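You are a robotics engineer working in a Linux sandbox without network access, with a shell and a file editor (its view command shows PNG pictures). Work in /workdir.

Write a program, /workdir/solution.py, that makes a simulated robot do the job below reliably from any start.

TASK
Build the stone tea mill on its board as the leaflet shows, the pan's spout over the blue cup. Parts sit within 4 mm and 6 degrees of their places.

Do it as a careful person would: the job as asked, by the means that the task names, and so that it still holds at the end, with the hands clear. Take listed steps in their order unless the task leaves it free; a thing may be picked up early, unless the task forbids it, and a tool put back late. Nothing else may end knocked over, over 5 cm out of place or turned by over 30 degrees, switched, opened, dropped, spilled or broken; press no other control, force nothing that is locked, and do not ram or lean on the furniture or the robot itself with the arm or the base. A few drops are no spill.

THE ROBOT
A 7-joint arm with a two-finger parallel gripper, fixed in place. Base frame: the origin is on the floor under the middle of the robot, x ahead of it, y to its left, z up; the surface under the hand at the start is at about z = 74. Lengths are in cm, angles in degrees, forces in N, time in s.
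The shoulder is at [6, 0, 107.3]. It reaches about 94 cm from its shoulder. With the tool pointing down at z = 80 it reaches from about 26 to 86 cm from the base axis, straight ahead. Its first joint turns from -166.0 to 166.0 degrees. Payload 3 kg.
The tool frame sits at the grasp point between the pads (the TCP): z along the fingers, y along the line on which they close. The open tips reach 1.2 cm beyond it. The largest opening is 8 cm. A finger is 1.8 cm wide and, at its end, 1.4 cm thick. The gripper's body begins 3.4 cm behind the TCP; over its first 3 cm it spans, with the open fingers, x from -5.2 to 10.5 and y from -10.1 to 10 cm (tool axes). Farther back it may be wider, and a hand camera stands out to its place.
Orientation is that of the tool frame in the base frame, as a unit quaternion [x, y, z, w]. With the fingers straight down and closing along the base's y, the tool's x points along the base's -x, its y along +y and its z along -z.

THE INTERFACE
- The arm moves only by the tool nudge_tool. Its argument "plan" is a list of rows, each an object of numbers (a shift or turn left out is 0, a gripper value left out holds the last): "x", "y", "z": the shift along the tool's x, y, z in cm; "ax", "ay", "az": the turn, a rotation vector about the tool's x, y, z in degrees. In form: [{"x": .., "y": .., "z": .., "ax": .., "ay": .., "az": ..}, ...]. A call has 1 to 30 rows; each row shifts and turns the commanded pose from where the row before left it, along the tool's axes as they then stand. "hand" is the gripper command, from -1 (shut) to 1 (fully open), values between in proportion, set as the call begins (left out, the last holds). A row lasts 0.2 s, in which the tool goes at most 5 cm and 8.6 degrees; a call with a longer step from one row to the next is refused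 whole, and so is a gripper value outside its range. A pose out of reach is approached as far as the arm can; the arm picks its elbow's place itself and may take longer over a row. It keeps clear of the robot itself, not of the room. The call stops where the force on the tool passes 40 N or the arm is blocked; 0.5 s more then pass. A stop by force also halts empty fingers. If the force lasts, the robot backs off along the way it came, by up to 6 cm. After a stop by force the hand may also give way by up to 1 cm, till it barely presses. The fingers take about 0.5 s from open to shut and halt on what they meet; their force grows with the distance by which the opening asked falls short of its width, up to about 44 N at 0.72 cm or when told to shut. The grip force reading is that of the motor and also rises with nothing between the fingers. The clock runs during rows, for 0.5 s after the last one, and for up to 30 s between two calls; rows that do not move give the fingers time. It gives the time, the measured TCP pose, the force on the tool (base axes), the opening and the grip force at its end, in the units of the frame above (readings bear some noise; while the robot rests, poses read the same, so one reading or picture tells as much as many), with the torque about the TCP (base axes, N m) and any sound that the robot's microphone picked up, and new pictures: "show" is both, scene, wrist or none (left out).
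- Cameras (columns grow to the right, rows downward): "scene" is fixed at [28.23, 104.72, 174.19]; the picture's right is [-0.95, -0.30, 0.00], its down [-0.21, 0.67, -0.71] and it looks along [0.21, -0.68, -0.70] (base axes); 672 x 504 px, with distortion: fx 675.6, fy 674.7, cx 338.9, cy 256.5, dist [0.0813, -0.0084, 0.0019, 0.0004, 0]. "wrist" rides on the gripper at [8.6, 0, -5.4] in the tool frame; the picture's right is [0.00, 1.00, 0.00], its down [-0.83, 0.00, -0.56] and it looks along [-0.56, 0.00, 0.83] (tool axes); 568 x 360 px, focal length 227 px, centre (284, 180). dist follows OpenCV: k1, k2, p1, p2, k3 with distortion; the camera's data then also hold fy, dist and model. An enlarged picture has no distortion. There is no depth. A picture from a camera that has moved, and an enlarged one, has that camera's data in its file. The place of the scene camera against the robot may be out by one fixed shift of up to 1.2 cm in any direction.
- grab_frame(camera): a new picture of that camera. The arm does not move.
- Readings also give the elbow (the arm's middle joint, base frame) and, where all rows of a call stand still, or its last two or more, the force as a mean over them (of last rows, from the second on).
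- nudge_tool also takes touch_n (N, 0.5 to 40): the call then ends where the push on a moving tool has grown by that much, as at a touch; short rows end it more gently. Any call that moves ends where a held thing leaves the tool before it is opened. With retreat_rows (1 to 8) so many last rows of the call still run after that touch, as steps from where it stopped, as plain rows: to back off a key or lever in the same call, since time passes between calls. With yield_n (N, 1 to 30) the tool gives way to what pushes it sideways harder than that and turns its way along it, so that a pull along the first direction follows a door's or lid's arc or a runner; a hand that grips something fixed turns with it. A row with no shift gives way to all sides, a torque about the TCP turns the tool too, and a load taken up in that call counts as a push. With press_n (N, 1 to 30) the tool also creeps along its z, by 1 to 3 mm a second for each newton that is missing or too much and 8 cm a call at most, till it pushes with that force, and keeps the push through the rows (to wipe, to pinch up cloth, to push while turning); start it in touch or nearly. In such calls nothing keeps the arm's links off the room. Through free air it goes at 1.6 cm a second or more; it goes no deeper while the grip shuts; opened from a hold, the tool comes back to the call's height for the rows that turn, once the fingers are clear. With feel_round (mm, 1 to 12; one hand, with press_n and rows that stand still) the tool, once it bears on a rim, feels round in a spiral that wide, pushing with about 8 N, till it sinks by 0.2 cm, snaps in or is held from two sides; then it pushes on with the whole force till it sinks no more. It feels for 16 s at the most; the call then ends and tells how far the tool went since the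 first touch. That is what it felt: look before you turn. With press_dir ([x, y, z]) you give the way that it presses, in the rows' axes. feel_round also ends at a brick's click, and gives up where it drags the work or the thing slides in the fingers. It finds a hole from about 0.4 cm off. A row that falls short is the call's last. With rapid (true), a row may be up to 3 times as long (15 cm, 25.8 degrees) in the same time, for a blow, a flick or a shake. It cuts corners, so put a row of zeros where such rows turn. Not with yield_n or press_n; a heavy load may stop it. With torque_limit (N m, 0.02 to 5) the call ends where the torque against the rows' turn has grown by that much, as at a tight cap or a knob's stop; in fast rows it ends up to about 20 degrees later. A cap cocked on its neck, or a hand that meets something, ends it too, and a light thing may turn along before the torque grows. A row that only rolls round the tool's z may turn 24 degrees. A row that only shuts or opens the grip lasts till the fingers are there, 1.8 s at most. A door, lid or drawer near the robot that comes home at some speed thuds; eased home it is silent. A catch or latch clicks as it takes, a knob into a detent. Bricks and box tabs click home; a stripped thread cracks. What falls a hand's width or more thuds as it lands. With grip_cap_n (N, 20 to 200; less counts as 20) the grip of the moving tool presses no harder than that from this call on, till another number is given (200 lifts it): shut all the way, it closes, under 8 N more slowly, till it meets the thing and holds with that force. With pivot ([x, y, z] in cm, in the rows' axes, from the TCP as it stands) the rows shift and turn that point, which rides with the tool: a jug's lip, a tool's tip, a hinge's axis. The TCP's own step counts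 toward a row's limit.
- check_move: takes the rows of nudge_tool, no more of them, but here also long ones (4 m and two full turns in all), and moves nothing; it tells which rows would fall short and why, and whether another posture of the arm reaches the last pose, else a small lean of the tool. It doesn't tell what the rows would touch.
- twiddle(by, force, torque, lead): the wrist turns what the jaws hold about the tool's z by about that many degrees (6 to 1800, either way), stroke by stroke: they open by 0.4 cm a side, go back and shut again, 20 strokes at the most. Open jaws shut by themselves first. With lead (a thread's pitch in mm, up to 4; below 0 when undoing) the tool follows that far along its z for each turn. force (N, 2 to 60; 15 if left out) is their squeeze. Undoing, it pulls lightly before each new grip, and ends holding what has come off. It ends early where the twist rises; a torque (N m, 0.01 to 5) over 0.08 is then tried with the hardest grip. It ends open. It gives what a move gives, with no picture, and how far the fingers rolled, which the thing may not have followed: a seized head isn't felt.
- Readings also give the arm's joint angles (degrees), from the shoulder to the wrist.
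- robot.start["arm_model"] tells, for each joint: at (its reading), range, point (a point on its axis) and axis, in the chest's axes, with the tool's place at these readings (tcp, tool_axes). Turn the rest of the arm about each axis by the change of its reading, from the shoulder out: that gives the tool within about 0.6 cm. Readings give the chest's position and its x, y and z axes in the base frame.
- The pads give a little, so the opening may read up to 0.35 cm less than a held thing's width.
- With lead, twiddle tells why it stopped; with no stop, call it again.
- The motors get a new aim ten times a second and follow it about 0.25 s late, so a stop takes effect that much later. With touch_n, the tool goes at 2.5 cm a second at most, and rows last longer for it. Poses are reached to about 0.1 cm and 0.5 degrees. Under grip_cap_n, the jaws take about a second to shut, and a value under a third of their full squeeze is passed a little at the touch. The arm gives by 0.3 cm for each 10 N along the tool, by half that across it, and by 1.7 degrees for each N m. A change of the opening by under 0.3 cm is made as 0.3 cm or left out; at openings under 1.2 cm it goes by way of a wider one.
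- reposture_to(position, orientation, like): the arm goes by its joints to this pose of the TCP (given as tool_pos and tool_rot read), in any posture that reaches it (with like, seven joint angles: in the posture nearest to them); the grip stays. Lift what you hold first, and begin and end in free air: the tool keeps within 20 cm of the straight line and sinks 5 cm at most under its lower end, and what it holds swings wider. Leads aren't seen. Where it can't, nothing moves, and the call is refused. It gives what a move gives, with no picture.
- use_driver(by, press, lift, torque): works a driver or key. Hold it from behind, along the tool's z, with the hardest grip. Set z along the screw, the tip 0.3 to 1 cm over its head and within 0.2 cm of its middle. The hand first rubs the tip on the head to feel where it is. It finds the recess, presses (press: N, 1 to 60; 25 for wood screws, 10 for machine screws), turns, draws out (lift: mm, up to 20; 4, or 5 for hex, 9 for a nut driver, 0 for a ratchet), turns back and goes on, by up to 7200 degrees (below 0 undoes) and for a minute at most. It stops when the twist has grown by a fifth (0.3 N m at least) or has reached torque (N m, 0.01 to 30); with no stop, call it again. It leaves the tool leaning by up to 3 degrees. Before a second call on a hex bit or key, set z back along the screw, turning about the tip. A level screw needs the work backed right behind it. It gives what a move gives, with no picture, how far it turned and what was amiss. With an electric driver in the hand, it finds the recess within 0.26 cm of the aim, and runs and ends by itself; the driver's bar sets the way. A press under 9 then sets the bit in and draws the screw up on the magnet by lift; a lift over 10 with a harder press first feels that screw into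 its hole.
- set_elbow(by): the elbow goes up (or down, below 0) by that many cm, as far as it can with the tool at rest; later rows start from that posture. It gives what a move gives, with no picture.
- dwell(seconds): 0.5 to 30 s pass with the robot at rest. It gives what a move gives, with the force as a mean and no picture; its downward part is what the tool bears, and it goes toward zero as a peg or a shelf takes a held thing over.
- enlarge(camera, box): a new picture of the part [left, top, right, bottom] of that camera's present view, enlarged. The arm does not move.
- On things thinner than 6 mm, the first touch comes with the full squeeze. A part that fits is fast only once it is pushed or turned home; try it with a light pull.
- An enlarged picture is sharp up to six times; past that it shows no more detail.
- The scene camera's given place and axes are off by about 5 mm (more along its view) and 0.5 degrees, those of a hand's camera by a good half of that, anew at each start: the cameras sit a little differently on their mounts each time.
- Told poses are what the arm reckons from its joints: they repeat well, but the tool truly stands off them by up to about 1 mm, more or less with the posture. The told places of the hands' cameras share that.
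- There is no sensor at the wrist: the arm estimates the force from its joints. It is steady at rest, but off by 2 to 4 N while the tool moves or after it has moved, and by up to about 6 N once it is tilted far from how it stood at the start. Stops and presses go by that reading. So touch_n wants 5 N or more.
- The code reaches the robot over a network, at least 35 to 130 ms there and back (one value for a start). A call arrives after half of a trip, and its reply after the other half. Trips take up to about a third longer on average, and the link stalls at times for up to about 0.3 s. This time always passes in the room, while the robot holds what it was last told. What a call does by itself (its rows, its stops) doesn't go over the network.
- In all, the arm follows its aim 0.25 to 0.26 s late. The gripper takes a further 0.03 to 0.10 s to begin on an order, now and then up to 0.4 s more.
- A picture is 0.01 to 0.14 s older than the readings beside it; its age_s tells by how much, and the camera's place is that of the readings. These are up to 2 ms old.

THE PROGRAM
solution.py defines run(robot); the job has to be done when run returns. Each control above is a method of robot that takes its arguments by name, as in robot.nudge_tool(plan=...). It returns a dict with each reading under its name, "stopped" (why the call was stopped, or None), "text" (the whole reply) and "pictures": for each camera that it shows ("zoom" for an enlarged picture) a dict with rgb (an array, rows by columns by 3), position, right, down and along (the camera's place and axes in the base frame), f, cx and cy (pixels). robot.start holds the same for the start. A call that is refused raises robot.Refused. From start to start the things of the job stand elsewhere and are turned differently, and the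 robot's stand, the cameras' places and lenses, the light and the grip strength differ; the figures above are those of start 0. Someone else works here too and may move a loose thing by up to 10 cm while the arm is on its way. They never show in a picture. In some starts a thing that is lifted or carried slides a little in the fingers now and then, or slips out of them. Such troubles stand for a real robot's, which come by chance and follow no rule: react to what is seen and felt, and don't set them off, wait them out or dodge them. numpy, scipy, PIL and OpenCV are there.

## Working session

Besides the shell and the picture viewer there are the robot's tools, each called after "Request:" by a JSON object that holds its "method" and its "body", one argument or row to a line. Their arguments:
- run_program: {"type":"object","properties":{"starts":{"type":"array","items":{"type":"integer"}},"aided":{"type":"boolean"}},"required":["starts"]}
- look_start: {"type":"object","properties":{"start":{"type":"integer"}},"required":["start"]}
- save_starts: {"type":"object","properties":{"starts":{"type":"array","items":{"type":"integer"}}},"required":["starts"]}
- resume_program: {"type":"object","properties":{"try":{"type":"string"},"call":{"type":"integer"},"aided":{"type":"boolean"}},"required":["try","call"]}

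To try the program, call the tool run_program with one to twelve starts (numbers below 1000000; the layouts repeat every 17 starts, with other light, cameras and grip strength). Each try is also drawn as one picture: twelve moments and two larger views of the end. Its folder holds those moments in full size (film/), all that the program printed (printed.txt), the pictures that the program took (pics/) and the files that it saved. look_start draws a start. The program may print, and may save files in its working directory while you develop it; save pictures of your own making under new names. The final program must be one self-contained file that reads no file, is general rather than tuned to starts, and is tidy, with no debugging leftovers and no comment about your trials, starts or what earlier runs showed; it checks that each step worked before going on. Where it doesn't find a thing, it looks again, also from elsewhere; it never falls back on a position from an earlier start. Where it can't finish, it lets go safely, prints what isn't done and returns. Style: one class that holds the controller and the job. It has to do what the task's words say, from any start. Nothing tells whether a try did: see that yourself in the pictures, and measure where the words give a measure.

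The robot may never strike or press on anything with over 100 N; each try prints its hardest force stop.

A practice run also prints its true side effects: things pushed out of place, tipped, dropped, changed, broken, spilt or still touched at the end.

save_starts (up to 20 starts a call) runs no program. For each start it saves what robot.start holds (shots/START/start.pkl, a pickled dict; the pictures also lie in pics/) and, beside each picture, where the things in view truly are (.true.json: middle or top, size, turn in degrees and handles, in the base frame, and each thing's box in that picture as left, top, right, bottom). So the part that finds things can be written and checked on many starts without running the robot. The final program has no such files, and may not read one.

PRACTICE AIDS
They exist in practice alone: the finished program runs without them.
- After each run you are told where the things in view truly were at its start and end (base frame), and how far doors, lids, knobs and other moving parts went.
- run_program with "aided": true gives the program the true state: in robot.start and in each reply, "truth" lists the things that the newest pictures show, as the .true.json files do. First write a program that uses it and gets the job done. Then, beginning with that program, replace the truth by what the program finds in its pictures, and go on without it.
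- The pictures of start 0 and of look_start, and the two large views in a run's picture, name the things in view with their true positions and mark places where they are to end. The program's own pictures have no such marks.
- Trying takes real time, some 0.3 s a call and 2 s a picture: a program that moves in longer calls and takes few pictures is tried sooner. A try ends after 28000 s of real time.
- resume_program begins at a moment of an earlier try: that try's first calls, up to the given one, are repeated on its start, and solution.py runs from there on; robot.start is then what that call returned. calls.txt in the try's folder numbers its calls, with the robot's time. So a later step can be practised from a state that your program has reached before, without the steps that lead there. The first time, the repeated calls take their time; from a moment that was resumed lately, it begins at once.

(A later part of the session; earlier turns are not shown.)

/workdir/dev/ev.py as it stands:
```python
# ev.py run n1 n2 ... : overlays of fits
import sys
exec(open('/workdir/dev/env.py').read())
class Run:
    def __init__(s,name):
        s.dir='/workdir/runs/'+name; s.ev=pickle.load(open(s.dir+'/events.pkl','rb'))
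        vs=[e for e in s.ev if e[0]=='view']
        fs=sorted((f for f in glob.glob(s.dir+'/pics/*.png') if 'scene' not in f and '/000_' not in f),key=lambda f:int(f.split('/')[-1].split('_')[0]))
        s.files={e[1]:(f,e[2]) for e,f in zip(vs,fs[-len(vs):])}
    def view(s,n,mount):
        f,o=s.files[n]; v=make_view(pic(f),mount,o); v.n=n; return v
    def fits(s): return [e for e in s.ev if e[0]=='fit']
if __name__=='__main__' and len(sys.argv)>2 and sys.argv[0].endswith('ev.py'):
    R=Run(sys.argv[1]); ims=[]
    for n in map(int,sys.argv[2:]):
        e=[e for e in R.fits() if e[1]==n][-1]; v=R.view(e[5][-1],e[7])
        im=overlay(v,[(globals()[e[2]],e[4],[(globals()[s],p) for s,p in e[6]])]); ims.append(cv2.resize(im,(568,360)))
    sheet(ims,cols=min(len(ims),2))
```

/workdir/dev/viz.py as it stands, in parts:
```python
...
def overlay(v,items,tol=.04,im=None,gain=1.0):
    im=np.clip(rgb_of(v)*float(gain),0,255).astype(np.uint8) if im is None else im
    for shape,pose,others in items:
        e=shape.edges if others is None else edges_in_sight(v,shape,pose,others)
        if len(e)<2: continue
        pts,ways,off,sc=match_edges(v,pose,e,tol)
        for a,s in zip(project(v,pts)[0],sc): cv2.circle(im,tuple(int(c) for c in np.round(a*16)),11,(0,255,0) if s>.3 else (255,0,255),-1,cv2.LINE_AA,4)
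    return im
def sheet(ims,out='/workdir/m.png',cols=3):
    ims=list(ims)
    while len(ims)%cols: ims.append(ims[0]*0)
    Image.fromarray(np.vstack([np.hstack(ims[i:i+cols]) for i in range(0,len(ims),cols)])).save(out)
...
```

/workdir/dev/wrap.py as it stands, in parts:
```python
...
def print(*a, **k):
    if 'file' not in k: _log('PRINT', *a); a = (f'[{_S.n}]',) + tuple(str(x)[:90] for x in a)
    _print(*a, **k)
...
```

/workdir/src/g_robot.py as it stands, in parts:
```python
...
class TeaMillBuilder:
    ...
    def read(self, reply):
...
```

```bash
cd /workdir && awk '$1>=262 && $1<=582' runs/032_start54/log.txt | grep -v 'fit0\|check_move' | grep -v 'fit \(BOARD\|LEAFLET\|RACK\|CUP\|PAN\|HOPPER\|HANDLE\|BRUSH\)' | cut -c1-175
```

```text
262   nudge 1 {'hand': 0.15, 'grip_cap_n': 200} pos [26.41 40.7  89.04] F [ 0.1 -1.5 -1.1] w 4.58 0.0 
264   fit BED q 0.76 n 283 moved 0.08/0.2 lean 0.1 | vs truth [-0.04 -0.01  0.02] tilt 0
264  work_on runner stone t=305
264   find_socket t=305
267    fit RUNNER q 0.68 n 206 moved 0.02/0.0 lean 0.0 | vs truth [ 0.03 -0.01  0.06] yaw 133.4 tilt 0
267    fit RUNNER q 0.65 n 226 moved 0.01/0.7 lean 0.0 | vs truth [ 0.03 -0.01  0.06] yaw -0.3 tilt 0
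267   grasp runner stone False t=309
269    nudge 1 {'hand': 0.07, 'grip_cap_n': 200} pos [42.89 22.01 85.56] F [ 0.6  0.  -1.6] w 4.28 0.1 
272    fit RUNNER q 0.64 n 219 moved 0.04/0.2 lean 0.0 | vs truth [ 0.01 -0.02  0.04] yaw -0.1 tilt 0
273    nudge 3 {'touch_n': 8} pos [50.33 23.87 80.23] F [ 1.3 -0.3 -0.7] w 4.28 0.1 
274    nudge 5 {'touch_n': 8} pos [50.29 23.84 77.89] F [-1.   0.1 -2.6] w 4.28 0.1 
275    fit RUNNER q 0.59 n 174 moved 0.04/0.1 lean 0.0 | vs truth [ 0.03 -0.03  0.04] yaw -0.3 tilt 0
276    nudge 1 {'hand': -1.0, 'grip_cap_n': 200} pos [50.28 23.85 77.9 ] F [-1.7 -0.7 -2.8] w 3.29 32.0 
276    hold (0, 2.8, 3.9) polar [28. 50. 78. 50.  0.  0.] j1 49
278   fit RUNNER q 0.64 n 171 moved 0.11/0.3 lean 0.4 | vs truth [ 0.05 -0.01  0.05] yaw -0.1 tilt 0
278   insert runner stone t=320
282    fit RUNNER q 0.68 n 171 moved 0.02/0.2 lean 0.2 | vs truth [-0.06 -0.06  0.05] yaw -0.4 tilt 0
283    fit BED q 0.80 n 283 moved 0.05/0.0 lean 0.0 | vs truth [-0.07 -0.04  0.04] tilt 0
286    fit RUNNER q 0.68 n 171 moved 0.01/0.1 lean 0.2 | vs truth [ 0.   -0.06  0.03] yaw 0.1 tilt 0
287    nudge 4 {'touch_n': 6} pos [29.14 39.9  94.1 ] F [ 0.6  1.3 -7.8] w 3.29 32.2 
288    nudge 13 {'touch_n': 6} pos [29.08 39.88 91.35] F [ 1.   0.7 -5.7] w 3.29 32.0 stopped in row 13: the force on the tool changed by as much 
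289   nudge 1 {'hand': 0.07, 'grip_cap_n': 200} pos [29.09 39.91 91.39] F [ 0.6  0.1 -0.1] w 4.29 0.0 
291   fit RUNNER q 0.59 n 219 moved 0.03/0.5 lean 0.4 | vs truth [-0.05 -0.05  0.06] yaw 0.5 tilt 0
291  work_on crank arm t=338
291   grasp crank arm False t=338
293    nudge 1 {'hand': -0.1, 'grip_cap_n': 200} pos [29.06 39.93 95.1 ] F [-1.6 -0.4 -1.1] w 3.59 0.1 
296    fit CRANK q 0.76 n 103 moved 0.08/0.3 lean 0.0 | vs truth [-0.   -0.03 -0.02] yaw 0.5 tilt 0
297    nudge 3 {'touch_n': 8} pos [63.99 39.03 77.27] F [-1.   2.5 -2. ] w 3.59 0.0 
298    nudge 4 {'touch_n': 8} pos [64.03 38.99 75.48] F [-1.6 -0.9 -1.5] w 3.59 0.0 
299    fit CRANK q 0.61 n 99 moved 0.10/0.0 lean 0.0 | vs truth [-0.1  -0.01 -0.01] yaw 0.5 tilt 0
300    nudge 1 {'hand': -1.0, 'grip_cap_n': 200} pos [64.02 39.   75.51] F [-1.4 -0.9 -1.5] w 2.17 31.6 
300    hold (0, 0, 1.5) polar [ 34.  70.  75. 130.  -0. -10.] j1 38
302   fit CRANK q 0.49 n 98 moved 0.05/0.7 lean 0.6 | vs truth [ 0.01 -0.02 -0.  ] yaw -0.3 tilt 0
302   fit CRANK q 0.23 n 89 moved 0.33/1.5 lean 1.5 | vs truth [ 0.27 -0.09 -1.12] yaw -0.3 tilt 0
302   fit CRANK q 0.22 n 89 moved 0.37/3.9 lean 4.0 | vs truth [ 0.02 -0.   -1.44] yaw -0.4 tilt 0
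302   fit CRANK q 0.13 n 91 moved 0.37/2.9 lean 3.0 | vs truth [-0.02  0.07 -2.22] yaw -0.7 tilt 0
302   fit CRANK q 0.39 n 101 moved 0.13/5.7 lean 9.3 | vs truth [-0.01 -0.05  0.39] yaw 0.4 tilt 0
302   fit CRANK q 0.31 n 101 moved 0.30/5.4 lean 9.6 | vs truth [ 0.25 -0.1  -0.47] yaw -0.2 tilt 0
302   fit CRANK q 0.16 n 92 moved 0.23/2.7 lean 17.7 | vs truth [-0.02 -0.03 -0.92] yaw -0.5 tilt 0
302   fit CRANK q 0.12 n 84 moved 0.28/0.5 lean 15.5 | vs truth [ 0.02 -0.02 -2.04] yaw -0.7 tilt 0
302   fit CRANK q 0.32 n 91 moved 0.17/1.5 lean 15.2 | vs truth [ 0.45 -0.06 -0.64] yaw -2.0 tilt 0
302   fit CRANK q 0.19 n 89 moved 0.52/4.8 lean 10.5 | vs truth [ 0.47 -0.06 -1.59] yaw -1.4 tilt 0
302   fit CRANK q 0.15 n 87 moved 0.15/1.1 lean 15.1 | vs truth [ 0.33 -0.02 -1.98] yaw -1.1 tilt 0
302   fit CRANK q 0.02 n 78 moved 0.10/0.5 lean 15.5 | vs truth [ 0.37 -0.15 -3.03] yaw -0.5 tilt 0
302   fit CRANK q 0.37 n 84 moved 0.33/2.3 lean 27.7 | vs truth [ 0.14 -0.06  1.12] yaw -0.4 tilt 0
302   insert crank arm t=350
305    fit CRANK q 0.49 n 102 moved 0.11/3.1 lean 1.7 | vs truth [ 0.02 -0.13  0.27] yaw -2.1 tilt 4
305    fit CRANK q 0.38 n 91 moved 0.54/5.5 lean 5.4 | vs truth [-0.27 -0.25 -0.46] yaw 0.3 tilt 4
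305    fit CRANK q 0.19 n 90 moved 0.12/1.1 lean 1.2 | vs truth [ 0.02 -0.08 -1.27] yaw 0.5 tilt 4
305    fit CRANK q 0.13 n 89 moved 0.11/2.6 lean 2.5 | vs truth [ 0.11 -0.14 -2.16] yaw -0.5 tilt 4
305    fit CRANK q 0.39 n 100 moved 0.26/2.6 lean 16.3 | vs truth [ 0.01 -0.12  0.91] yaw -1.8 tilt 4
305    fit CRANK q 0.23 n 109 moved 0.49/2.8 lean 12.6 | vs truth [-0.22 -0.3  -0.04] yaw -1.1 tilt 4
305    fit CRANK q 0.27 n 93 moved 0.29/5.7 lean 9.3 | vs truth [-0.01 -0.04 -0.74] yaw 0.9 tilt 4
305    fit CRANK q 0.15 n 84 moved 0.14/3.1 lean 11.9 | vs truth [-0.   -0.02 -1.87] yaw 0.1 tilt 4
305    fit CRANK q 0.34 n 94 moved 0.21/1.6 lean 13.6 | vs truth [-0.24 -0.28 -0.4 ] yaw -0.0 tilt 4
305    fit CRANK q 0.39 n 78 moved 0.51/5.3 lean 20.4 | vs truth [-0.37 -0.36 -0.72] yaw 0.3 tilt 4
305    fit CRANK q 0.19 n 87 moved 0.12/1.9 lean 14.1 | vs truth [-0.1  -0.29 -1.75] yaw -0.5 tilt 4
305    fit CRANK q 0.08 n 86 moved 0.33/4.9 lean 10.9 | vs truth [-0.07 -0.31 -2.74] yaw -1.6 tilt 4
305    fit CRANK q 0.38 n 94 moved 0.36/3.6 lean 27.1 | vs truth [-0.07 -0.18  1.32] yaw -1.6 tilt 4
306    fit RUNNER q 0.57 n 226 moved 0.07/0.3 lean 0.0 | vs truth [-0.03 -0.    0.04] yaw 0.1 tilt 0
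309    fit CRANK q 0.43 n 99 moved 0.18/1.8 lean 1.3 | vs truth [ 0.13 -0.03  0.18] yaw -0.8 tilt 6
309    fit CRANK q 0.37 n 101 moved 0.55/3.5 lean 2.5 | vs truth [-0.33 -0.41 -0.24] yaw 0.0 tilt 6
309    fit CRANK q 0.20 n 109 moved 0.43/4.5 lean 3.6 | vs truth [ 0.07 -0.39 -1.41] yaw -4.7 tilt 6
309    fit CRANK q 0.12 n 91 moved 0.29/7.6 lean 5.9 | vs truth [ 0.27 -0.61 -1.91] yaw -7.0 tilt 6
309    fit CRANK q 0.31 n 93 moved 0.14/1.2 lean 14.3 | vs truth [ 0.09 -0.09  0.94] yaw -1.4 tilt 6
309    fit CRANK q 0.34 n 107 moved 0.47/1.7 lean 16.0 | vs truth [-0.13 -0.31  0.26] yaw -1.4 tilt 6
309    fit CRANK q 0.24 n 97 moved 0.21/2.5 lean 13.8 | vs truth [ 0.   -0.06 -0.95] yaw -0.4 tilt 6
309    fit CRANK q 0.06 n 105 moved 0.15/4.5 lean 14.3 | vs truth [ 0.29 -0.37 -1.6 ] yaw -6.5 tilt 6
309    fit CRANK q 0.34 n 97 moved 0.19/1.4 lean 15.2 | vs truth [-0.11 -0.43 -0.32] yaw -3.0 tilt 6
309    fit CRANK q 0.19 n 91 moved 0.27/3.2 lean 12.0 | vs truth [-0.18 -0.48 -0.96] yaw -2.3 tilt 6
309    fit CRANK q 0.20 n 95 moved 0.12/1.5 lean 14.5 | vs truth [-0.02 -0.42 -1.61] yaw -3.2 tilt 6
309    fit CRANK q 0.11 n 86 moved 0.07/3.7 lean 17.5 | vs truth [-0.05 -0.68 -2.6 ] yaw -3.8 tilt 6
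309    fit CRANK q 0.28 n 96 moved 0.28/3.4 lean 26.5 | vs truth [ 0.02 -0.2   1.4 ] yaw -2.0 tilt 6
309    fit CRANK q 0.20 n 101 moved 0.48/6.8 lean 23.1 | vs truth [-0.14 -0.37  0.64] yaw -1.6 tilt 6
309    fit CRANK q 0.18 n 103 moved 0.17/2.1 lean 31.1 | vs truth [ 0.07 -0.1  -0.15] yaw -1.2 tilt 6
309    fit CRANK q 0.15 n 90 moved 0.10/3.6 lean 27.8 | vs truth [ 0.06 -0.   -1.15] yaw 0.1 tilt 6
309    fit CRANK q 0.57 n 88 moved 0.50/1.0 lean 30.9 | vs truth [-0.69 -0.92 -0.86] yaw -1.9 tilt 6
310    nudge 8 {'touch_n': 6} pos [19.36 33.67 90.91] F [ 1.  -0.3  0. ] w 2.17 32.4 
311    nudge 10 {'touch_n': 6} pos [20.21 34.54 90.87] F [ 0.3  1.7 -2. ] w 2.17 33.1 stopped in row 7: the force on the tool changed by as much a
312    nudge 5 {'touch_n': 6} pos [20.28 34.67 90.78] F [-1.8 -1.8  1.4] w 2.17 31.6 stopped in row 3: the force on the tool changed by as much a
313    nudge 5 {'touch_n': 6} pos [20.48 34.81 90.89] F [ 0.4 -0.9 -1.2] w 2.17 31.7 stopped in row 3: the force on the tool changed by as much a
314    nudge 4 {'touch_n': 20} pos [20.48 34.79 90.81] F [ 0.8  0.2 -1.2] w 2.17 32.3 
317    fit CRANK q 0.67 n 89 moved 0.07/0.4 lean 0.4 | vs truth [-0.2  -0.37 -1.54] yaw -1.7 tilt 31
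318    fit RUNNER q 0.51 n 200 moved 0.47/0.7 lean 0.0 | vs truth [0.11 0.03 0.08] yaw 0.4 tilt 0
321    fit CRANK q 0.58 n 89 moved 0.07/0.1 lean 0.2 | vs truth [-0.26 -0.4  -1.52] yaw -2.5 tilt 32
322    nudge 4 {'touch_n': 6} pos [19.6  33.98 91.94] F [-1.9  0.2  0.5] w 2.17 32.6 
323    nudge 12 {'touch_n': 6} pos [21.08 35.27 91.17] F [ 1.1  0.3 -1.7] w 2.17 32.0 stopped in row 11: the force on the tool changed by as much 
324    nudge 3 {'touch_n': 6} pos [21.12 35.28 91.15] F [ 0.8 -0.5 -1.6] w 2.17 32.1 stopped in row 2: the force on the tool changed by as much a
325    nudge 3 {'touch_n': 6} pos [21.11 35.29 91.15] F [ 1.1  0.5 -2.5] w 2.17 32.0 stopped in row 2: the force on the tool changed by as much a
326    nudge 5 {'touch_n': 20} pos [20.83 35.01 91.  ] F [-0.2  1.  -2.6] w 2.17 32.0 
329    fit CRANK q 0.63 n 88 moved 0.04/0.2 lean 0.4 | vs truth [-0.29 -0.35 -1.68] yaw -2.1 tilt 34
330    fit RUNNER q 0.54 n 200 moved 0.01/0.1 lean 0.0 | vs truth [0.11 0.03 0.07] yaw 0.3 tilt 0
333    fit CRANK q 0.58 n 90 moved 0.02/0.3 lean 0.1 | vs truth [-0.24 -0.38 -1.67] yaw -2.4 tilt 33
334    nudge 4 {'touch_n': 6} pos [19.66 34.1  91.82] F [-0.5  0.4 -0.7] w 2.17 32.5 
335    nudge 11 {'touch_n': 6} pos [21.06 35.46 91.15] F [-0.3  1.3 -1.5] w 2.17 31.8 stopped in row 11: the force on the tool changed by as much 
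336    nudge 3 {'touch_n': 6} pos [21.06 35.49 91.15] F [-1.1  0.9 -2.2] w 2.17 31.9 stopped in row 2: the force on the tool changed by as much a
337    nudge 3 {'touch_n': 6} pos [21.07 35.51 91.15] F [-3.2  0.9 -2.4] w 2.17 31.9 stopped in row 2: the force on the tool changed by as much a
338    nudge 5 {'touch_n': 20} pos [20.66 35.19 91.02] F [-0.9  1.1 -4. ] w 2.17 32.4 
341    fit CRANK q 0.70 n 87 moved 0.01/0.2 lean 0.3 | vs truth [-0.21 -0.38 -1.69] yaw -1.8 tilt 34
342    fit RUNNER q 0.54 n 201 moved 0.02/0.1 lean 0.0 | vs truth [0.12 0.05 0.08] yaw 0.2 tilt 0
345    fit CRANK q 0.59 n 88 moved 0.01/0.2 lean 0.4 | vs truth [-0.18 -0.43 -1.67] yaw -2.4 tilt 34
346    nudge 3 {'touch_n': 6} pos [19.66 34.08 92.04] F [-1.   1.2 -1.9] w 2.17 31.8 
347    nudge 11 {'touch_n': 6} pos [21.13 35.6  91.18] F [-2.8 -6.1  2.4] w 2.17 32.2 stopped in row 11: the force on the tool changed by as much 
348    nudge 2 {'touch_n': 6} pos [21.14 35.61 91.18] F [ 0.  -0.7 -1.8] w 2.17 31.8 stopped in row 2: the force on the tool changed by as much a
349    nudge 2 {'touch_n': 6} pos [21.16 35.61 91.18] F [-0.2 -0.2 -1.4] w 2.17 31.8 stopped in row 2: the force on the tool changed by as much a
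350    nudge 5 {'touch_n': 20} pos [20.82 35.21 91.09] F [ 0.2  0.2 -1.7] w 2.17 31.7 
350  PRINT crank arm: it does not go in
350  set_down t=408
351   nudge 30 {'touch_n': 6} pos [20.83 35.21 91.  ] F [ 0.6  0.3 -1.8] w 2.17 31.1 
352   nudge 30 {'touch_n': 6} pos [20.83 35.21 91.  ] F [ 0.7  0.3 -2.1] w 2.17 31.7 
353   nudge 2 {'touch_n': 6} pos [20.83 35.21 91.  ] F [ 0.5  0.3 -2. ] w 2.17 31.7 
354   nudge 1 {'hand': -0.1, 'grip_cap_n': 200} pos [20.83 35.21 91.  ] F [ 0.7  0.1 -1.9] w 3.55 0.0 
354   SOUND thud
356   fit CRANK q 0.22 n 90 moved 0.47/0.3 lean 0.3 | vs truth [ 0.7   2.13 13.57] yaw -161.7 tilt 148
356  review [22.07 36.35 89.6 ] t=426
376   fit CRANK q 0.04 n 1124 moved 0.32/3.8 lean 3.7 | vs truth [ 1.    1.54 13.73] yaw -162.1 tilt 148
376   fit RUNNER q 0.53 n 2085 moved 0.16/0.6 lean 0.6 | vs truth [ 0.09 -0.01  0.05] yaw 0.1 tilt 0
376   find_tumbled crank arm [22.07 36.35 85.  ] t=442
376    search CRANK q 0.25 merit 0.09 [20.31 57.3  74.04] yaw -48 lean 51 | vs truth [-0.79 22.7  -2.06] yaw 106.2 tilt 148 1s
376    search CRANK q 0.69 merit 0.41 [21.12 34.61 76.07] yaw 68 lean 148 | vs truth [ 0.02  0.01 -0.03] yaw -138.3 tilt 148 2s
376    fit CRANK q 0.64 n 982 moved 0.02/2.7 lean 148.8 | vs truth [ 0.03 -0.01 -0.04] yaw -147.4 tilt 148
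388    search CRANK q 0.21 merit 0.11 [17.75 32.8  74.38] yaw 34 lean 22 | vs truth [-3.35 -1.8  -1.72] yaw -172.1 tilt 148 0s
388    search CRANK q 0.80 merit 0.51 [21.12 34.63 76.08] yaw -151 lean 32 | vs truth [ 0.02  0.03 -0.02] yaw 3.4 tilt 148 2s
388    fit CRANK q 0.67 n 648 moved 0.02/0.4 lean 31.9 | vs truth [ 0.02  0.03 -0.  ] yaw 3.2 tilt 148
388   fit CRANK q 0.64 n 982 moved 0.05/1.5 lean 31.2 | vs truth [ 0.03 -0.01 -0.03] yaw 2.5 tilt 148
388   mounted 9 lost []
388  review [22.06 36.35 89.69] t=455
408   fit CRANK q 0.65 n 982 moved 0.02/0.2 lean 31.1 | vs truth [ 0.01 -0.02 -0.02] yaw 2.6 tilt 148
408   fit RUNNER q 0.54 n 2094 moved 0.06/0.6 lean 0.6 | vs truth [ 0.09 -0.02  0.05] yaw 0.3 tilt 0
408   mounted 9 lost []
408  work_on crank arm t=472
408   find_socket t=472
411    fit RUNNER q 0.55 n 223 moved 0.05/0.3 lean 0.0 | vs truth [ 0.04 -0.08  0.08] yaw 0.5 tilt 0
411    fit RUNNER q 0.56 n 223 moved 0.00/1.0 lean 0.0 | vs truth [ 0.04 -0.08  0.08] yaw 0.5 tilt 0
411   grasp crank arm False t=479
411    withdraw t=479
414     joints [61.8, -14.9, 1.7, 135.2, 0.5, 59.6, -0.5]
416    nudge 1 {'hand': -0.25, 'grip_cap_n': 200} pos [ 26.49  41.21 107.04] F [-0.7 -0.2 -1.5] w 2.96 0.1 
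419    fit CRANK q 0.80 n 128 moved 0.12/1.0 lean 32.1 | vs truth [0.04 0.08 0.05] yaw 2.7 tilt 148
420    nudge 4 {'touch_n': 8} pos [19.45 33.55 77.96] F [-1.4 -0.8 -1.5] w 2.96 0.0 
421    nudge 4 {'touch_n': 8} pos [20.15 34.2  76.67] F [-0.6  0.  -1.4] w 2.96 0.0 
422    fit CRANK q 0.82 n 127 moved 0.04/1.0 lean 32.4 | vs truth [0.07 0.09 0.06] yaw 3.1 tilt 148
423    nudge 1 {'hand': -1.0, 'grip_cap_n': 200} pos [20.13 34.19 76.67] F [-0.8 -0.3 -1.5] w 2.07 32.0 
424    nudge 1 {'hand': -0.25, 'grip_cap_n': 200} pos [20.13 34.19 76.66] F [-0.7 -0.3 -1.5] w 2.98 0.1 
424  PRINT crank arm: the fingers missed it
424  set_down t=497
424  review [21.11 34.58 76.08] t=497
445   fit CRANK q 0.62 n 1064 moved 0.18/0.6 lean 32.0 | vs truth [ 0.   -0.09  0.02] yaw 2.6 tilt 148
445   fit RUNNER q 0.50 n 1637 moved 0.06/0.6 lean 0.5 | vs truth [0.05 0.01 0.02] yaw 0.1 tilt 0
445   mounted 9 lost []
445  work_on crank arm t=519
445   find_socket t=519
448    fit RUNNER q 0.57 n 219 moved 0.05/0.4 lean 0.0 | vs truth [ 0.02 -0.05  0.08] yaw 0.5 tilt 0
448    fit RUNNER q 0.57 n 219 moved 0.00/0.0 lean 0.0 | vs truth [ 0.02 -0.05  0.08] yaw 0.5 tilt 0
448   grasp crank arm False t=525
450    nudge 1 {'hand': -0.25, 'grip_cap_n': 200} pos [23.99 36.32 98.86] F [-0.5 -0.3 -1.4] w 2.98 0.0 
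453    fit CRANK q 0.86 n 128 moved 0.13/0.6 lean 32.5 | vs truth [ 0.09 -0.01  0.07] yaw 2.9 tilt 148
454    nudge 3 {'touch_n': 8} pos [19.34 33.65 77.95] F [ 1.4 -0.6 -2.7] w 2.98 0.1 
455    nudge 4 {'touch_n': 8} pos [19.99 34.29 76.46] F [-0.5  0.2 -2.9] w 2.98 0.1 
456    fit CRANK q 0.82 n 128 moved 0.02/0.7 lean 32.6 | vs truth [ 0.07 -0.    0.08] yaw 3.0 tilt 148
457    nudge 1 {'hand': -1.0, 'grip_cap_n': 200} pos [20.   34.26 76.48] F [-1.  -1.  -0.9] w 1.12 32.3 
457    hold (3.2, 0, 0.6) polar [ 68.  37.  76. 140. -10.  51.] j1 88
459   fit CRANK q 0.66 n 116 moved 0.09/1.2 lean 33.7 | vs truth [ 0.12  0.04 -0.01] yaw 3.6 tilt 147
459   set_down t=539
462    fit CRANK q 0.64 n 106 moved 0.03/0.3 lean 0.3 | vs truth [ 0.   -0.1   0.05] yaw -0.2 tilt 179
463    nudge 10 {'touch_n': 6} pos [ 7.77 57.6  75.58] F [-0.3 -0.7 -1.6] w 1.1 32.0 stopped in row 10: the force on the tool changed by as much 
464    nudge 1 {'hand': -0.25, 'grip_cap_n': 200} pos [ 7.77 57.6  75.58] F [-0.4 -0.8 -2. ] w 3.0 0.0 
466    fit CRANK q 0.82 n 131 moved 0.05/0.8 lean 0.7 | vs truth [ 0.02 -0.08  0.01] yaw -0.1 tilt 180
466  work_on crank arm t=552
466   find_socket t=552
469    fit RUNNER q 0.57 n 220 moved 0.02/0.1 lean 0.0 | vs truth [-0.07 -0.06  0.08] yaw 0.6 tilt 0
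469    fit RUNNER q 0.57 n 220 moved 0.00/0.0 lean 0.0 | vs truth [-0.07 -0.06  0.08] yaw 0.6 tilt 0
469   grasp crank arm False t=556
471    nudge 1 {'hand': -0.1, 'grip_cap_n': 200} pos [23.87 36.37 98.85] F [ 0.6  0.1 -1.6] w 3.61 0.0 
474    fit CRANK q 0.02 n 109 moved 0.08/0.1 lean 0.0 | vs truth [ 7.81 -0.26 -0.  ] yaw -20.1 tilt 180
474  PRINT crank arm: the crank arm is not where it was
474  set_down t=562
474  review [ 8.23 56.81 74.6 ] t=562
494   fit CRANK q 0.01 n 1384 moved 0.17/2.9 lean 2.7 | vs truth [ 7.95 -0.27 -0.08] yaw -21.2 tilt 180
494   find_tumbled crank arm [ 8.23 56.81 76.8 ] t=579
494    search CRANK q 0.74 merit 0.65 [ 0.38 56.94 74.6 ] yaw 140 lean 0 | vs truth [-0.02 -0.06 -0.  ] yaw 0.3 tilt 180 1s
494    search CRANK q 0.74 merit 0.63 [ 0.38 56.94 74.6 ] yaw 140 lean 0 | vs truth [-0.02 -0.06 -0.  ] yaw 0.3 tilt 180 2s
494    fit CRANK q 0.64 n 1343 moved 0.01/0.9 lean 0.8 | vs truth [-0.02 -0.07 -0.01] yaw 0.3 tilt 180
506    search CRANK q 0.80 merit 0.69 [ 0.38 56.94 74.57] yaw 140 lean 1 | vs truth [-0.02 -0.06 -0.03] yaw 0.3 tilt 180 1s
506    search CRANK q 0.80 merit 0.63 [ 0.38 56.94 74.56] yaw 148 lean 179 | vs truth [-0.02 -0.06 -0.04] yaw 8.2 tilt 180 2s
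506    fit CRANK q 0.69 n 842 moved 0.00/0.1 lean 0.6 | vs truth [-0.02 -0.06 -0.03] yaw 0.3 tilt 180
506   fit CRANK q 0.64 n 1338 moved 0.02/0.7 lean 0.7 | vs truth [-0.02 -0.07 -0.01] yaw 0.3 tilt 180
506   mounted 9 lost []
506  work_on crank arm t=593
506   find_socket t=593
509    fit RUNNER q 0.56 n 223 moved 0.03/0.0 lean 0.0 | vs truth [-0.04 -0.07  0.08] yaw 0.6 tilt 0
509    fit RUNNER q 0.56 n 223 moved 0.00/0.0 lean 0.0 | vs truth [-0.04 -0.07  0.08] yaw 0.6 tilt 0
509   grasp crank arm False t=599
511    nudge 1 {'hand': -0.1, 'grip_cap_n': 200} pos [24.06 36.27 98.67] F [-0.2 -2.  -3.6] w 3.61 0.0 
514    fit CRANK q 0.76 n 109 moved 0.06/0.1 lean 0.0 | vs truth [ 0.01 -0.12 -0.02] yaw 0.4 tilt 180
515    nudge 4 {'touch_n': 8} pos [ 1.94 55.7  77.25] F [ 0.7 -1.   0.3] w 3.61 0.0 
516    nudge 4 {'touch_n': 8} pos [ 1.87 55.66 75.48] F [-2.   0.  -1.6] w 3.61 0.0 
517    fit CRANK q 0.61 n 101 moved 0.05/0.0 lean 0.0 | vs truth [-0.01 -0.08 -0.02] yaw 0.4 tilt 180
518    nudge 1 {'hand': -1.0, 'grip_cap_n': 200} pos [ 1.86 55.66 75.5 ] F [-2.1 -0.1 -1.6] w 2.17 32.0 
518    hold (0, 0, 1.5) polar [94. 56. 75. 46. -0. -1.] j1 116
520   fit CRANK q 0.71 n 100 moved 0.10/3.7 lean 3.8 | vs truth [-0.03 -0.05 -0.06] yaw 0.7 tilt 176
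520   insert crank arm t=611
522    nudge 25 {} pos [ 7.2  53.69 77.83] F [-1.2 -0.2 -2.8] w 0.0 23.5 stopped in row 5: the held thing left the tool; the commande
522  PRINT crank arm: it slipped out of the fingers
522  set_down t=613
522  review [ 6.07 55.28 76.74] t=613
542   find_tumbled crank arm [ 6.07 55.28 75.12] t=630
542    search CRANK q 0.74 merit 0.66 [ 2.33 55.49 74.58] yaw 121 lean 3 | vs truth [ 0.03 -0.01 -0.02] yaw -0.5 tilt 180 1s
542    search CRANK q 0.74 merit 0.61 [ 2.33 55.49 74.58] yaw 121 lean 2 | vs truth [ 0.03 -0.01 -0.02] yaw -0.5 tilt 180 3s
542    fit CRANK q 0.62 n 1382 moved 0.01/1.3 lean 1.3 | vs truth [ 0.03 -0.02 -0.02] yaw -0.4 tilt 180
554    search CRANK q 0.79 merit 0.68 [ 2.33 55.48 74.55] yaw 121 lean 0 | vs truth [ 0.03 -0.02 -0.05] yaw -0.3 tilt 180 1s
554    search CRANK q 0.79 merit 0.63 [ 2.33 55.48 74.55] yaw 121 lean 1 | vs truth [ 0.03 -0.02 -0.05] yaw -0.3 tilt 180 2s
554    fit CRANK q 0.69 n 806 moved 0.00/0.2 lean 0.3 | vs truth [ 0.03 -0.02 -0.05] yaw -0.3 tilt 180
554   fit CRANK q 0.62 n 1382 moved 0.02/1.2 lean 1.2 | vs truth [ 0.03 -0.02 -0.02] yaw -0.4 tilt 180
554   fit LEG q 0.65 n 338 moved 0.07/0.2 lean 0.2 | vs truth [-0.01 -0.06  0.05] tilt 0
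554   mounted 9 lost []
554  work_on crank arm t=644
554   find_socket t=644
557    fit RUNNER q 0.57 n 207 moved 0.05/0.1 lean 0.0 | vs truth [-0.04 -0.09  0.09] yaw 0.6 tilt 0
557    fit RUNNER q 0.58 n 207 moved 0.01/0.0 lean 0.0 | vs truth [-0.04 -0.1   0.1 ] yaw 0.6 tilt 0
557   grasp crank arm False t=651
559    nudge 1 {'hand': -0.1, 'grip_cap_n': 200} pos [24.03 36.27 98.7 ] F [-0.2 -0.6 -2.8] w 3.59 0.1 
562    fit CRANK q 0.77 n 109 moved 0.08/0.3 lean 0.0 | vs truth [ 0.04 -0.08 -0.02] yaw -0.1 tilt 180
563    nudge 3 {'touch_n': 8} pos [ 3.29 53.83 77.23] F [-1.6  0.  -2.6] w 3.59 0.2 
564    nudge 4 {'touch_n': 8} pos [ 3.29 53.84 75.54] F [-0.3 -1.  -1.7] w 3.59 0.1 
565    fit CRANK q 0.69 n 101 moved 0.05/0.0 lean 0.0 | vs truth [ 0.04 -0.04 -0.02] yaw -0.1 tilt 180
566    nudge 1 {'hand': -1.0, 'grip_cap_n': 200} pos [ 3.27 53.84 75.56] F [-1.4 -0.5 -2.5] w 2.17 31.9 
566    hold (0, 0, 1.5) polar [93. 54. 76. 28. -0.  0.] j1 119
568   fit CRANK q 0.60 n 101 moved 0.03/0.3 lean 0.3 | vs truth [-0.   -0.05 -0.03] yaw 0.0 tilt 180
568   insert crank arm t=662
571    fit CRANK q 0.64 n 101 moved 0.09/0.1 lean 0.3 | vs truth [ 0.12  0.03 -0.  ] yaw 0.6 tilt 179
572    fit RUNNER q 0.57 n 226 moved 0.07/0.3 lean 0.0 | vs truth [-0.04 -0.03  0.08] yaw 0.3 tilt 0
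575    fit CRANK q 0.69 n 101 moved 0.10/0.0 lean 0.3 | vs truth [ 0.05 -0.02  0.01] yaw 0.2 tilt 180
576    nudge 4 {'touch_n': 6} pos [19.44 33.95 90.46] F [-0.9 -0.1 -2.3] w 2.17 32.3 
577    nudge 10 {'touch_n': 6} pos [21.16 35.63 90.43] F [-1.2  0.7 -5.1] w 2.17 32.0 
577   askew 0.00 1.6
578   nudge 2 {'touch_n': 12} pos [21.23 35.5  90.41] F [ 0.6  1.4 -3.9] w 2.17 32.3 
579   nudge 1 {'hand': -0.1, 'grip_cap_n': 200} pos [21.28 35.5  90.46] F [-0.2  0.6 -2.2] w 3.55 0.1 
581   fit CRANK q 0.74 n 86 moved 0.14/1.4 lean 1.3 | vs truth [-0.04 -0.11  0.07] yaw -0.1 tilt 178
581  work_on crank handle t=679
581   grasp crank handle False t=679
581    withdraw t=679
```

```bash
cd /workdir && awk '$1>=349 && $1<=351' runs/032_start54/log.txt | cut -c1-150 | head -8; cat > dev/t23.py <<'E'
exec(open('/workdir/dev/ev.py').read().split("if __name__")[0])
R=Run(sys.argv[1]); ims=[]
for a in sys.argv[2:]:
    n,k=map(int,a.split(':'))
    e=[e for e in R.fits() if e[1]==n][k]; v=R.view(e[5][-1],e[7])
    im=overlay(v,[(globals()[e[2]],e[4],[(globals()[s],p) for s,p in e[6]])]); ims.append(cv2.resize(im,(568,360)))
sheet(ims,cols=min(len(ims),2))
E
python dev/t23.py 032_start54 302:0 305:0 309:0 309:-1 317:0 575:0; cat src/d_vision.py
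```

```text
349    nudge 2 {'touch_n': 6} pos [21.16 35.61 91.18] F [-0.2 -0.2 -1.4] w 2.17 31.8 stopped in row 2: the force on the tool changed by as much a
350    nudge 5 {'touch_n': 20} pos [20.82 35.21 91.09] F [ 0.2  0.2 -1.7] w 2.17 31.7 
350  PRINT crank arm: it does not go in
350  set_down t=408
351   nudge 30 {'touch_n': 6} pos [20.83 35.21 91.  ] F [ 0.6  0.3 -1.8] w 2.17 31.1 
# ---------------------------------------------------------------- measuring in pictures

OPPONENT = np.array([[1 / 3, 0.8, -1], [1 / 3, 0, 2], [1 / 3, -0.8, -1]], np.float32)


def view_from(tool, mount, opening):
    """What the wrist camera takes in at a pose of the tool."""
    return Record(tool=tool, pose=tool @ mount, f=WRIST_F, size=WRIST_SIZE, centre=WRIST_SIZE / 2,
                  hand=[(make_shape(fingers(opening), []), tool), (PALM, tool)])


def make_view(picture, mount, opening):
    """A wrist picture as brightness, warmth and greenness, with its noise and place."""
    axes = np.column_stack([picture['right'], picture['down'], picture['along']])
    camera = frame(Rotation.from_matrix(axes).as_matrix(), picture['position'])
    view = view_from(camera @ inv(MOUNT), mount, opening)
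    rgb = np.asarray(picture['rgb'], np.float32)
    view.size, view.f = np.array(rgb.shape[1::-1]), picture['f']
    view.centre = np.array([picture['cx'], picture['cy']]) - 0.5
    view.colour = np.log(cv2.GaussianBlur(rgb, (0, 0), 1.0) + 25) @ OPPONENT
    gx, gy = (cv2.Sobel(view.colour, cv2.CV_32F, *way, scale=1 / 8) for way in ((1, 0), (0, 1)))
    view.noise = float(np.median(np.sqrt((gx ** 2 + gy ** 2).sum(2))))
    return view


def project(view, pts):
    """Pixels and depths of points."""
    local = apply(inv(view.pose), pts)
    depth = np.maximum(local[..., 2], 1e-3)
    return local[..., :2] / depth[..., None] * view.f + view.centre, depth


def in_picture(view, pixels, border=3):
    return ((pixels > border) & (pixels < view.size - 1 - border)).all(-1)


def sample(image, pixels):
    pixels = pixels.astype(np.float32)
    return cv2.remap(image, pixels[..., 0], pixels[..., 1], cv2.INTER_LINEAR)


def in_sight(view, pts, things):
    """Which points show in a view past the hand and some (shape, pose) pairs."""
    seen = in_picture(view, project(view, pts)[0])
    for shape, pose in things + view.hand:
        if seen.any():
            back = inv(pose)
            seen[seen] = ~hidden(shape, apply(back, pts[seen]), apply(back, view.pose[:3, 3]))
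    return seen


def edges_in_sight(view, shape, pose, others):
    edges = shape.edges
    if shape.solid[0].r is not None:
        edges = np.vstack([edges, contour(shape.solid[0], apply(inv(pose), view.pose[:3, 3]))])
    return edges[in_sight(view, apply(pose, edges[:, :3]), [(shape, pose)] + others)]


def match_edges(view, pose, edges, tolerance):
    """Pair edge points with the nearest clear edges of a picture.

    Gives the points, the direction in which the picture measures each of them,
    how far each is off that way, and how good each match is (0 to 1).
    """
    pts = apply(pose, edges[:, :3])
    pixels, depth = project(view, pts)
    along = unit(project(view, pts + 0.01 * edges[:, 3:] @ pose[:3, :3].T)[0] - pixels)
    across = along[:, ::-1] * (-1, 1)
    scale = view.f / depth
    width = np.maximum(tolerance * scale, 0.7)
    reach = int(min(2.5 * np.median(width), 45)) + 3
    steps = np.arange(-reach, reach + 1.0)
    track = pixels[:, None] + steps[:, None] * across[:, None]
    strips = [sample(view.colour, track + k * along[:, None]) for k in (-2.4, -0.8, 0.8, 2.4)]
    rise = np.linalg.norm(np.gradient(sum(strips) / 4, axis=1), axis=2)
    askew = np.linalg.norm(strips[3] - strips[0], axis=2) / 4.8
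    before, here, after = rise[:, :-2], rise[:, 1:-1], rise[:, 2:]
    peak = (here > before) & (here >= after) & (here > 2 * askew[:, 1:-1])
    at = steps[1:-1] + peak * 0.5 * (before - after) / np.minimum(before - 2 * here + after, -1e-9)
    clear = peak * here ** 2 / (here ** 2 + (3 * view.noise + 0.006) ** 2)
    score = clear * np.exp(-0.5 * (at / width[:, None]) ** 2)
    best = np.arange(len(pts)), score.argmax(1)
    slope = -(across * (pixels - view.centre)).sum(1) / view.f
    return pts, np.c_[across, slope] @ view.pose[:3, :3].T, at[best] / scale, score[best]


def leverage(axes, pts, ways):
    """How far a twist of a frame moves points along given directions."""
    ways = ways @ axes[:3, :3]
    return np.c_[ways, np.radians(np.cross(apply(inv(axes), pts), ways))]


def fit(shape, pose, views, slack, others=(), axes=None, reach=0.5, finest=0.03):
    """Move a shape from a guessed pose onto its edges in some views.

    slack tells how far it may be off along and about the axes (level ones through
    its middle, unless given), reach how far the edges are sought at first.
    Gives the pose, the share of its edges found (quality) and how many show (count).
    """
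    if axes is None:
        axes = frame(pos=apply(pose, shape.middle))
    stiffness = 1 / np.maximum(slack, 1e-4) ** 2
    local, moved = inv(axes) @ pose, np.zeros(6)
    rounds = int(np.ceil(np.log(reach / finest) / np.log(1.45))) + 1
    for i, tolerance in enumerate([*np.geomspace(reach, finest, rounds), finest, finest]):
        if i in (0, rounds // 2 + 1):
            shown = [(view, edges_in_sight(view, shape, pose, list(others))) for view in views]
        matches = [match_edges(view, pose, edges, tolerance)
                   for view, edges in shown if len(edges) > 5]
        if not matches:
            return Record(pose=pose, quality=0.0, count=0)
        pts, ways, off, score = (np.concatenate(column) for column in zip(*matches))
        rows = leverage(frame(axes[:3, :3], apply(axes, moved[:3])), pts, ways)
        weight = score / (0.1 ** 2 + tolerance ** 2)
        moved += np.linalg.solve(rows.T @ (rows * weight[:, None]) + np.diag(stiffness),
                                 rows.T @ (weight * off) - stiffness * moved)
        pose = axes @ from_twist(moved) @ local
    return Record(pose=pose, quality=float(score.mean()), count=len(score))


def calibrate(views, board):
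    """The camera's true place on the tool and the board's pose, from views of the board."""
    mount, board = MOUNT, shift(z=TABLE - board[2, 3]) @ board
    stiffness = np.diag(1 / np.array([1, 1, 1, 1, 1, 1, 2, 2, 1e-3, 1e-3, 1e-3, 5]) ** 2)
    for tolerance in (0.8, 0.7, 0.6, 0.5, 0.4, 0.3, 0.2, 0.15, 0.1, 0.08, 0.06, 0.05, 0.04, 0.04):
        normal, pull = stiffness.copy(), np.zeros(12)
        for view in views:
            view.pose = view.tool @ mount
            edges = edges_in_sight(view, BOARD, board, [])
            if len(edges) > 5:
                pts, ways, off, score = match_edges(view, board, edges, tolerance)
                rows = np.c_[-leverage(view.pose, pts, ways), leverage(board, pts, ways)]
                normal += rows.T @ (rows * score[:, None]) / 0.1 ** 2
                pull += rows.T @ (score * off) / 0.1 ** 2
        step = np.linalg.solve(normal, pull)
        mount, board = mount @ from_twist(step[:6]), board @ from_twist(step[6:])
    return mount, board
```

View /workdir/m.png

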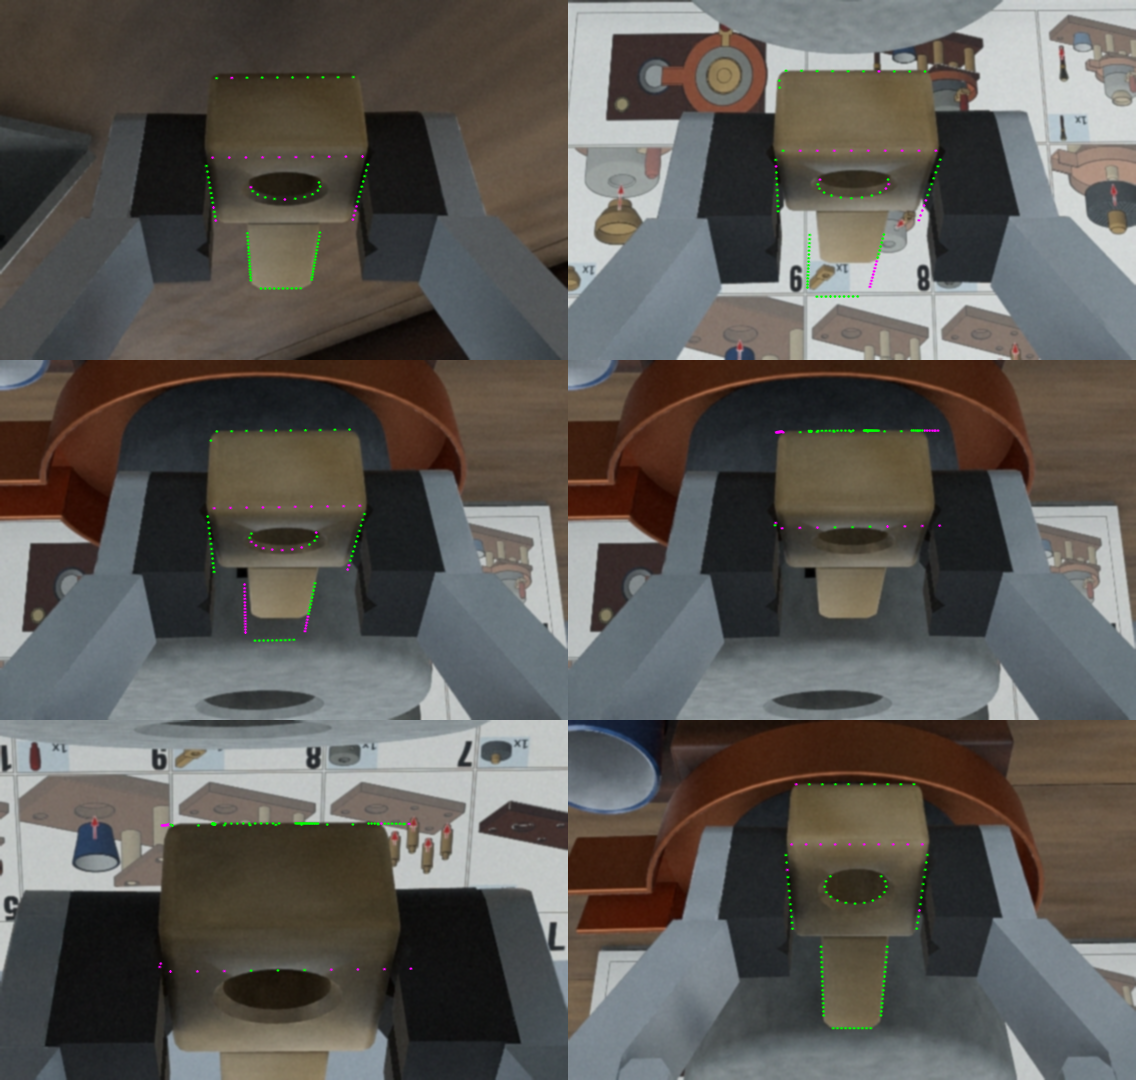

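```bash
cd /workdir && sed -n '348,356p' runs/032_start54/calls.txt; cat > solution.py <<'E'
import numpy as np
from scipy.spatial.transform import Rotation
def run(robot):
    s = robot.start
    print(s['text'][:900])
    R = Rotation.from_quat(s['tool_rot']).as_matrix()
    d = R.T @ [0, 0, -0.25]
    rows = [dict(x=d[0], y=d[1], z=d[2])] * 30
    print(robot.check_move(plan=rows)['text'][:900])
    print(robot.nudge_tool(plan=rows, touch_n=6)['text'][:900])
E
```

```text
348 406.5 s nudge_tool
349 407.5 s nudge_tool
350 408.5 s nudge_tool
351 415.5 s nudge_tool
352 422.1 s nudge_tool
353 423.1 s nudge_tool
354 423.9 s nudge_tool
355 425.5 s nudge_tool
356 425.6 s enlarge
```

Request:
{"method": "resume_program", "body": {
  "try": "032_start54",
  "call": 350,
  "aided": true
}}

```text
start 54: the program ran to its end; ended at 415 s after 2 calls; force stops 0; side effects: mill arm is still touched; picture: runs/033_start54/film.png
truly, at the start (base frame, cm): mill leg middle [31.1, 21.9, 78.3], turned -165.0 degrees; mill leg middle [33.9, 17.7, 78.3], turned -22.0 degrees; mill leg middle [53.7, 32.7, 78.3], turned 24.0 degrees; mill leg middle [20.9, 30.1, 78.3], turned -132.0 degrees; powder cup middle [5.8, 72.0, 76.5], turned 67.0 degrees; mill seat middle [6.9, 53.5, 75.8], turned 128.0 degrees; copper pan middle [22.6, 62.8, 75.1], turned 153.0 degrees; bed stone middle [-7.4, 64.7, 76.9], turned 63.0 degrees; runner stone middle [47.6, 24.4, 76.1], turned -132.0 degrees; crank arm middle [62.2, 39.5, 74.6], turned -17.0 degrees; crank handle middle [44.4, 6.6, 76.8], turned -86.0 degrees; hopper middle [61.3, 20.8, 75.8], turned 39.0 degrees; mill brush middle [52.6, 7.0, 79.7], turned -43.0 degrees; mill board middle [30.6, 36.6, 75.2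], turned -45.0 degrees; peg rack middle [45.2, 13.7, 75.0], turned -43.0 degrees; leaflet middle [50.2, 67.2, 87.3], turned -45.0 degrees
truly, at the end (base frame, cm): mill leg middle [32.2, 40.6, 79.4], turned 180.0 degrees; mill leg middle [26.5, 46.4, 79.4], turned 8.0 degrees; mill leg middle [20.9, 40.7, 79.4], turned 129.0 degrees; mill leg middle [26.5, 35.0, 79.4], turned -132.0 degrees; powder cup middle [34.1, 33.1, 77.4], turned 48.0 degrees; mill seat middle [26.6, 40.7, 84.2], turned 135.0 degrees; copper pan middle [27.6, 39.7, 84.9], turned -44.0 degrees; bed stone middle [26.6, 40.8, 87.0], turned 23.0 degrees; runner stone middle [26.6, 40.9, 89.5], turned -136.0 degrees; crank arm middle [22.3, 36.7, 91.3], turned -134.0 degrees; hopper middle [61.3, 20.8, 75.8], turned 39.0 degrees; mill board middle [30.6, 36.6, 75.2], turned -45.0 degrees; peg rack middle [45.2, 13.7, 75.0], turned -43.0 degrees; leaflet middle [50.2, 67.2, 87.3], turned -45.0 degrees
time: 408.5
tool_pos: [20.83, 35.2, 91.1]
tool_rot: [-0.371, 0.863, 0.135, 0.315]
wrist_force: [0.2, 0.2, -1.7]
torque: [0.1, -0.16, -0.07]
grip_width: 2.17
finger_force: 31.9
joint angles: [121.2, -26.3, -62.4, 165.0, -119.1, 31.2, 118.5]
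elbow: [17.69, -5.31, 137.28]
out of reach, approached as far as the arm can: row 2 (row 2: the arm would meet the robot's body; short by 0.3 cm and 0.0 degrees)
joints allow a turn about the tool's z of: [0.0, -350.0]
chest position: [-0.0, 0.0, 107.28]
chest axes: [[1.0, 0.0, 0.0], [0.0, 1.0, 0.0], [0.0, 0.0, 1.0]]
every row is in reach
time: 415.2
tool_pos: [20.81, 35.22, 91.01]
tool_rot: [-0.371, 0.863, 0.135, 0.315]
wrist_force: [-0.4, 0.5, -2.5]
torque: [0.13, -0.28, -0.03]
grip_width: 2.17
finger_force: 32.0
joint angles: [121.5, -26.0, -62.7, 165.0, -119.4, 31.2, 118.9]
elbow: [17.7, -5.1, 137.39]
joints allow a turn about the tool's z of: [0.0, -350.0]
chest position: [-0.0, 0.0, 107.28]
chest axes: [[1.0, 0.0, 0.0], [0.0, 1.0, 0.0], [0.0, 0.0, 1.0]]
```

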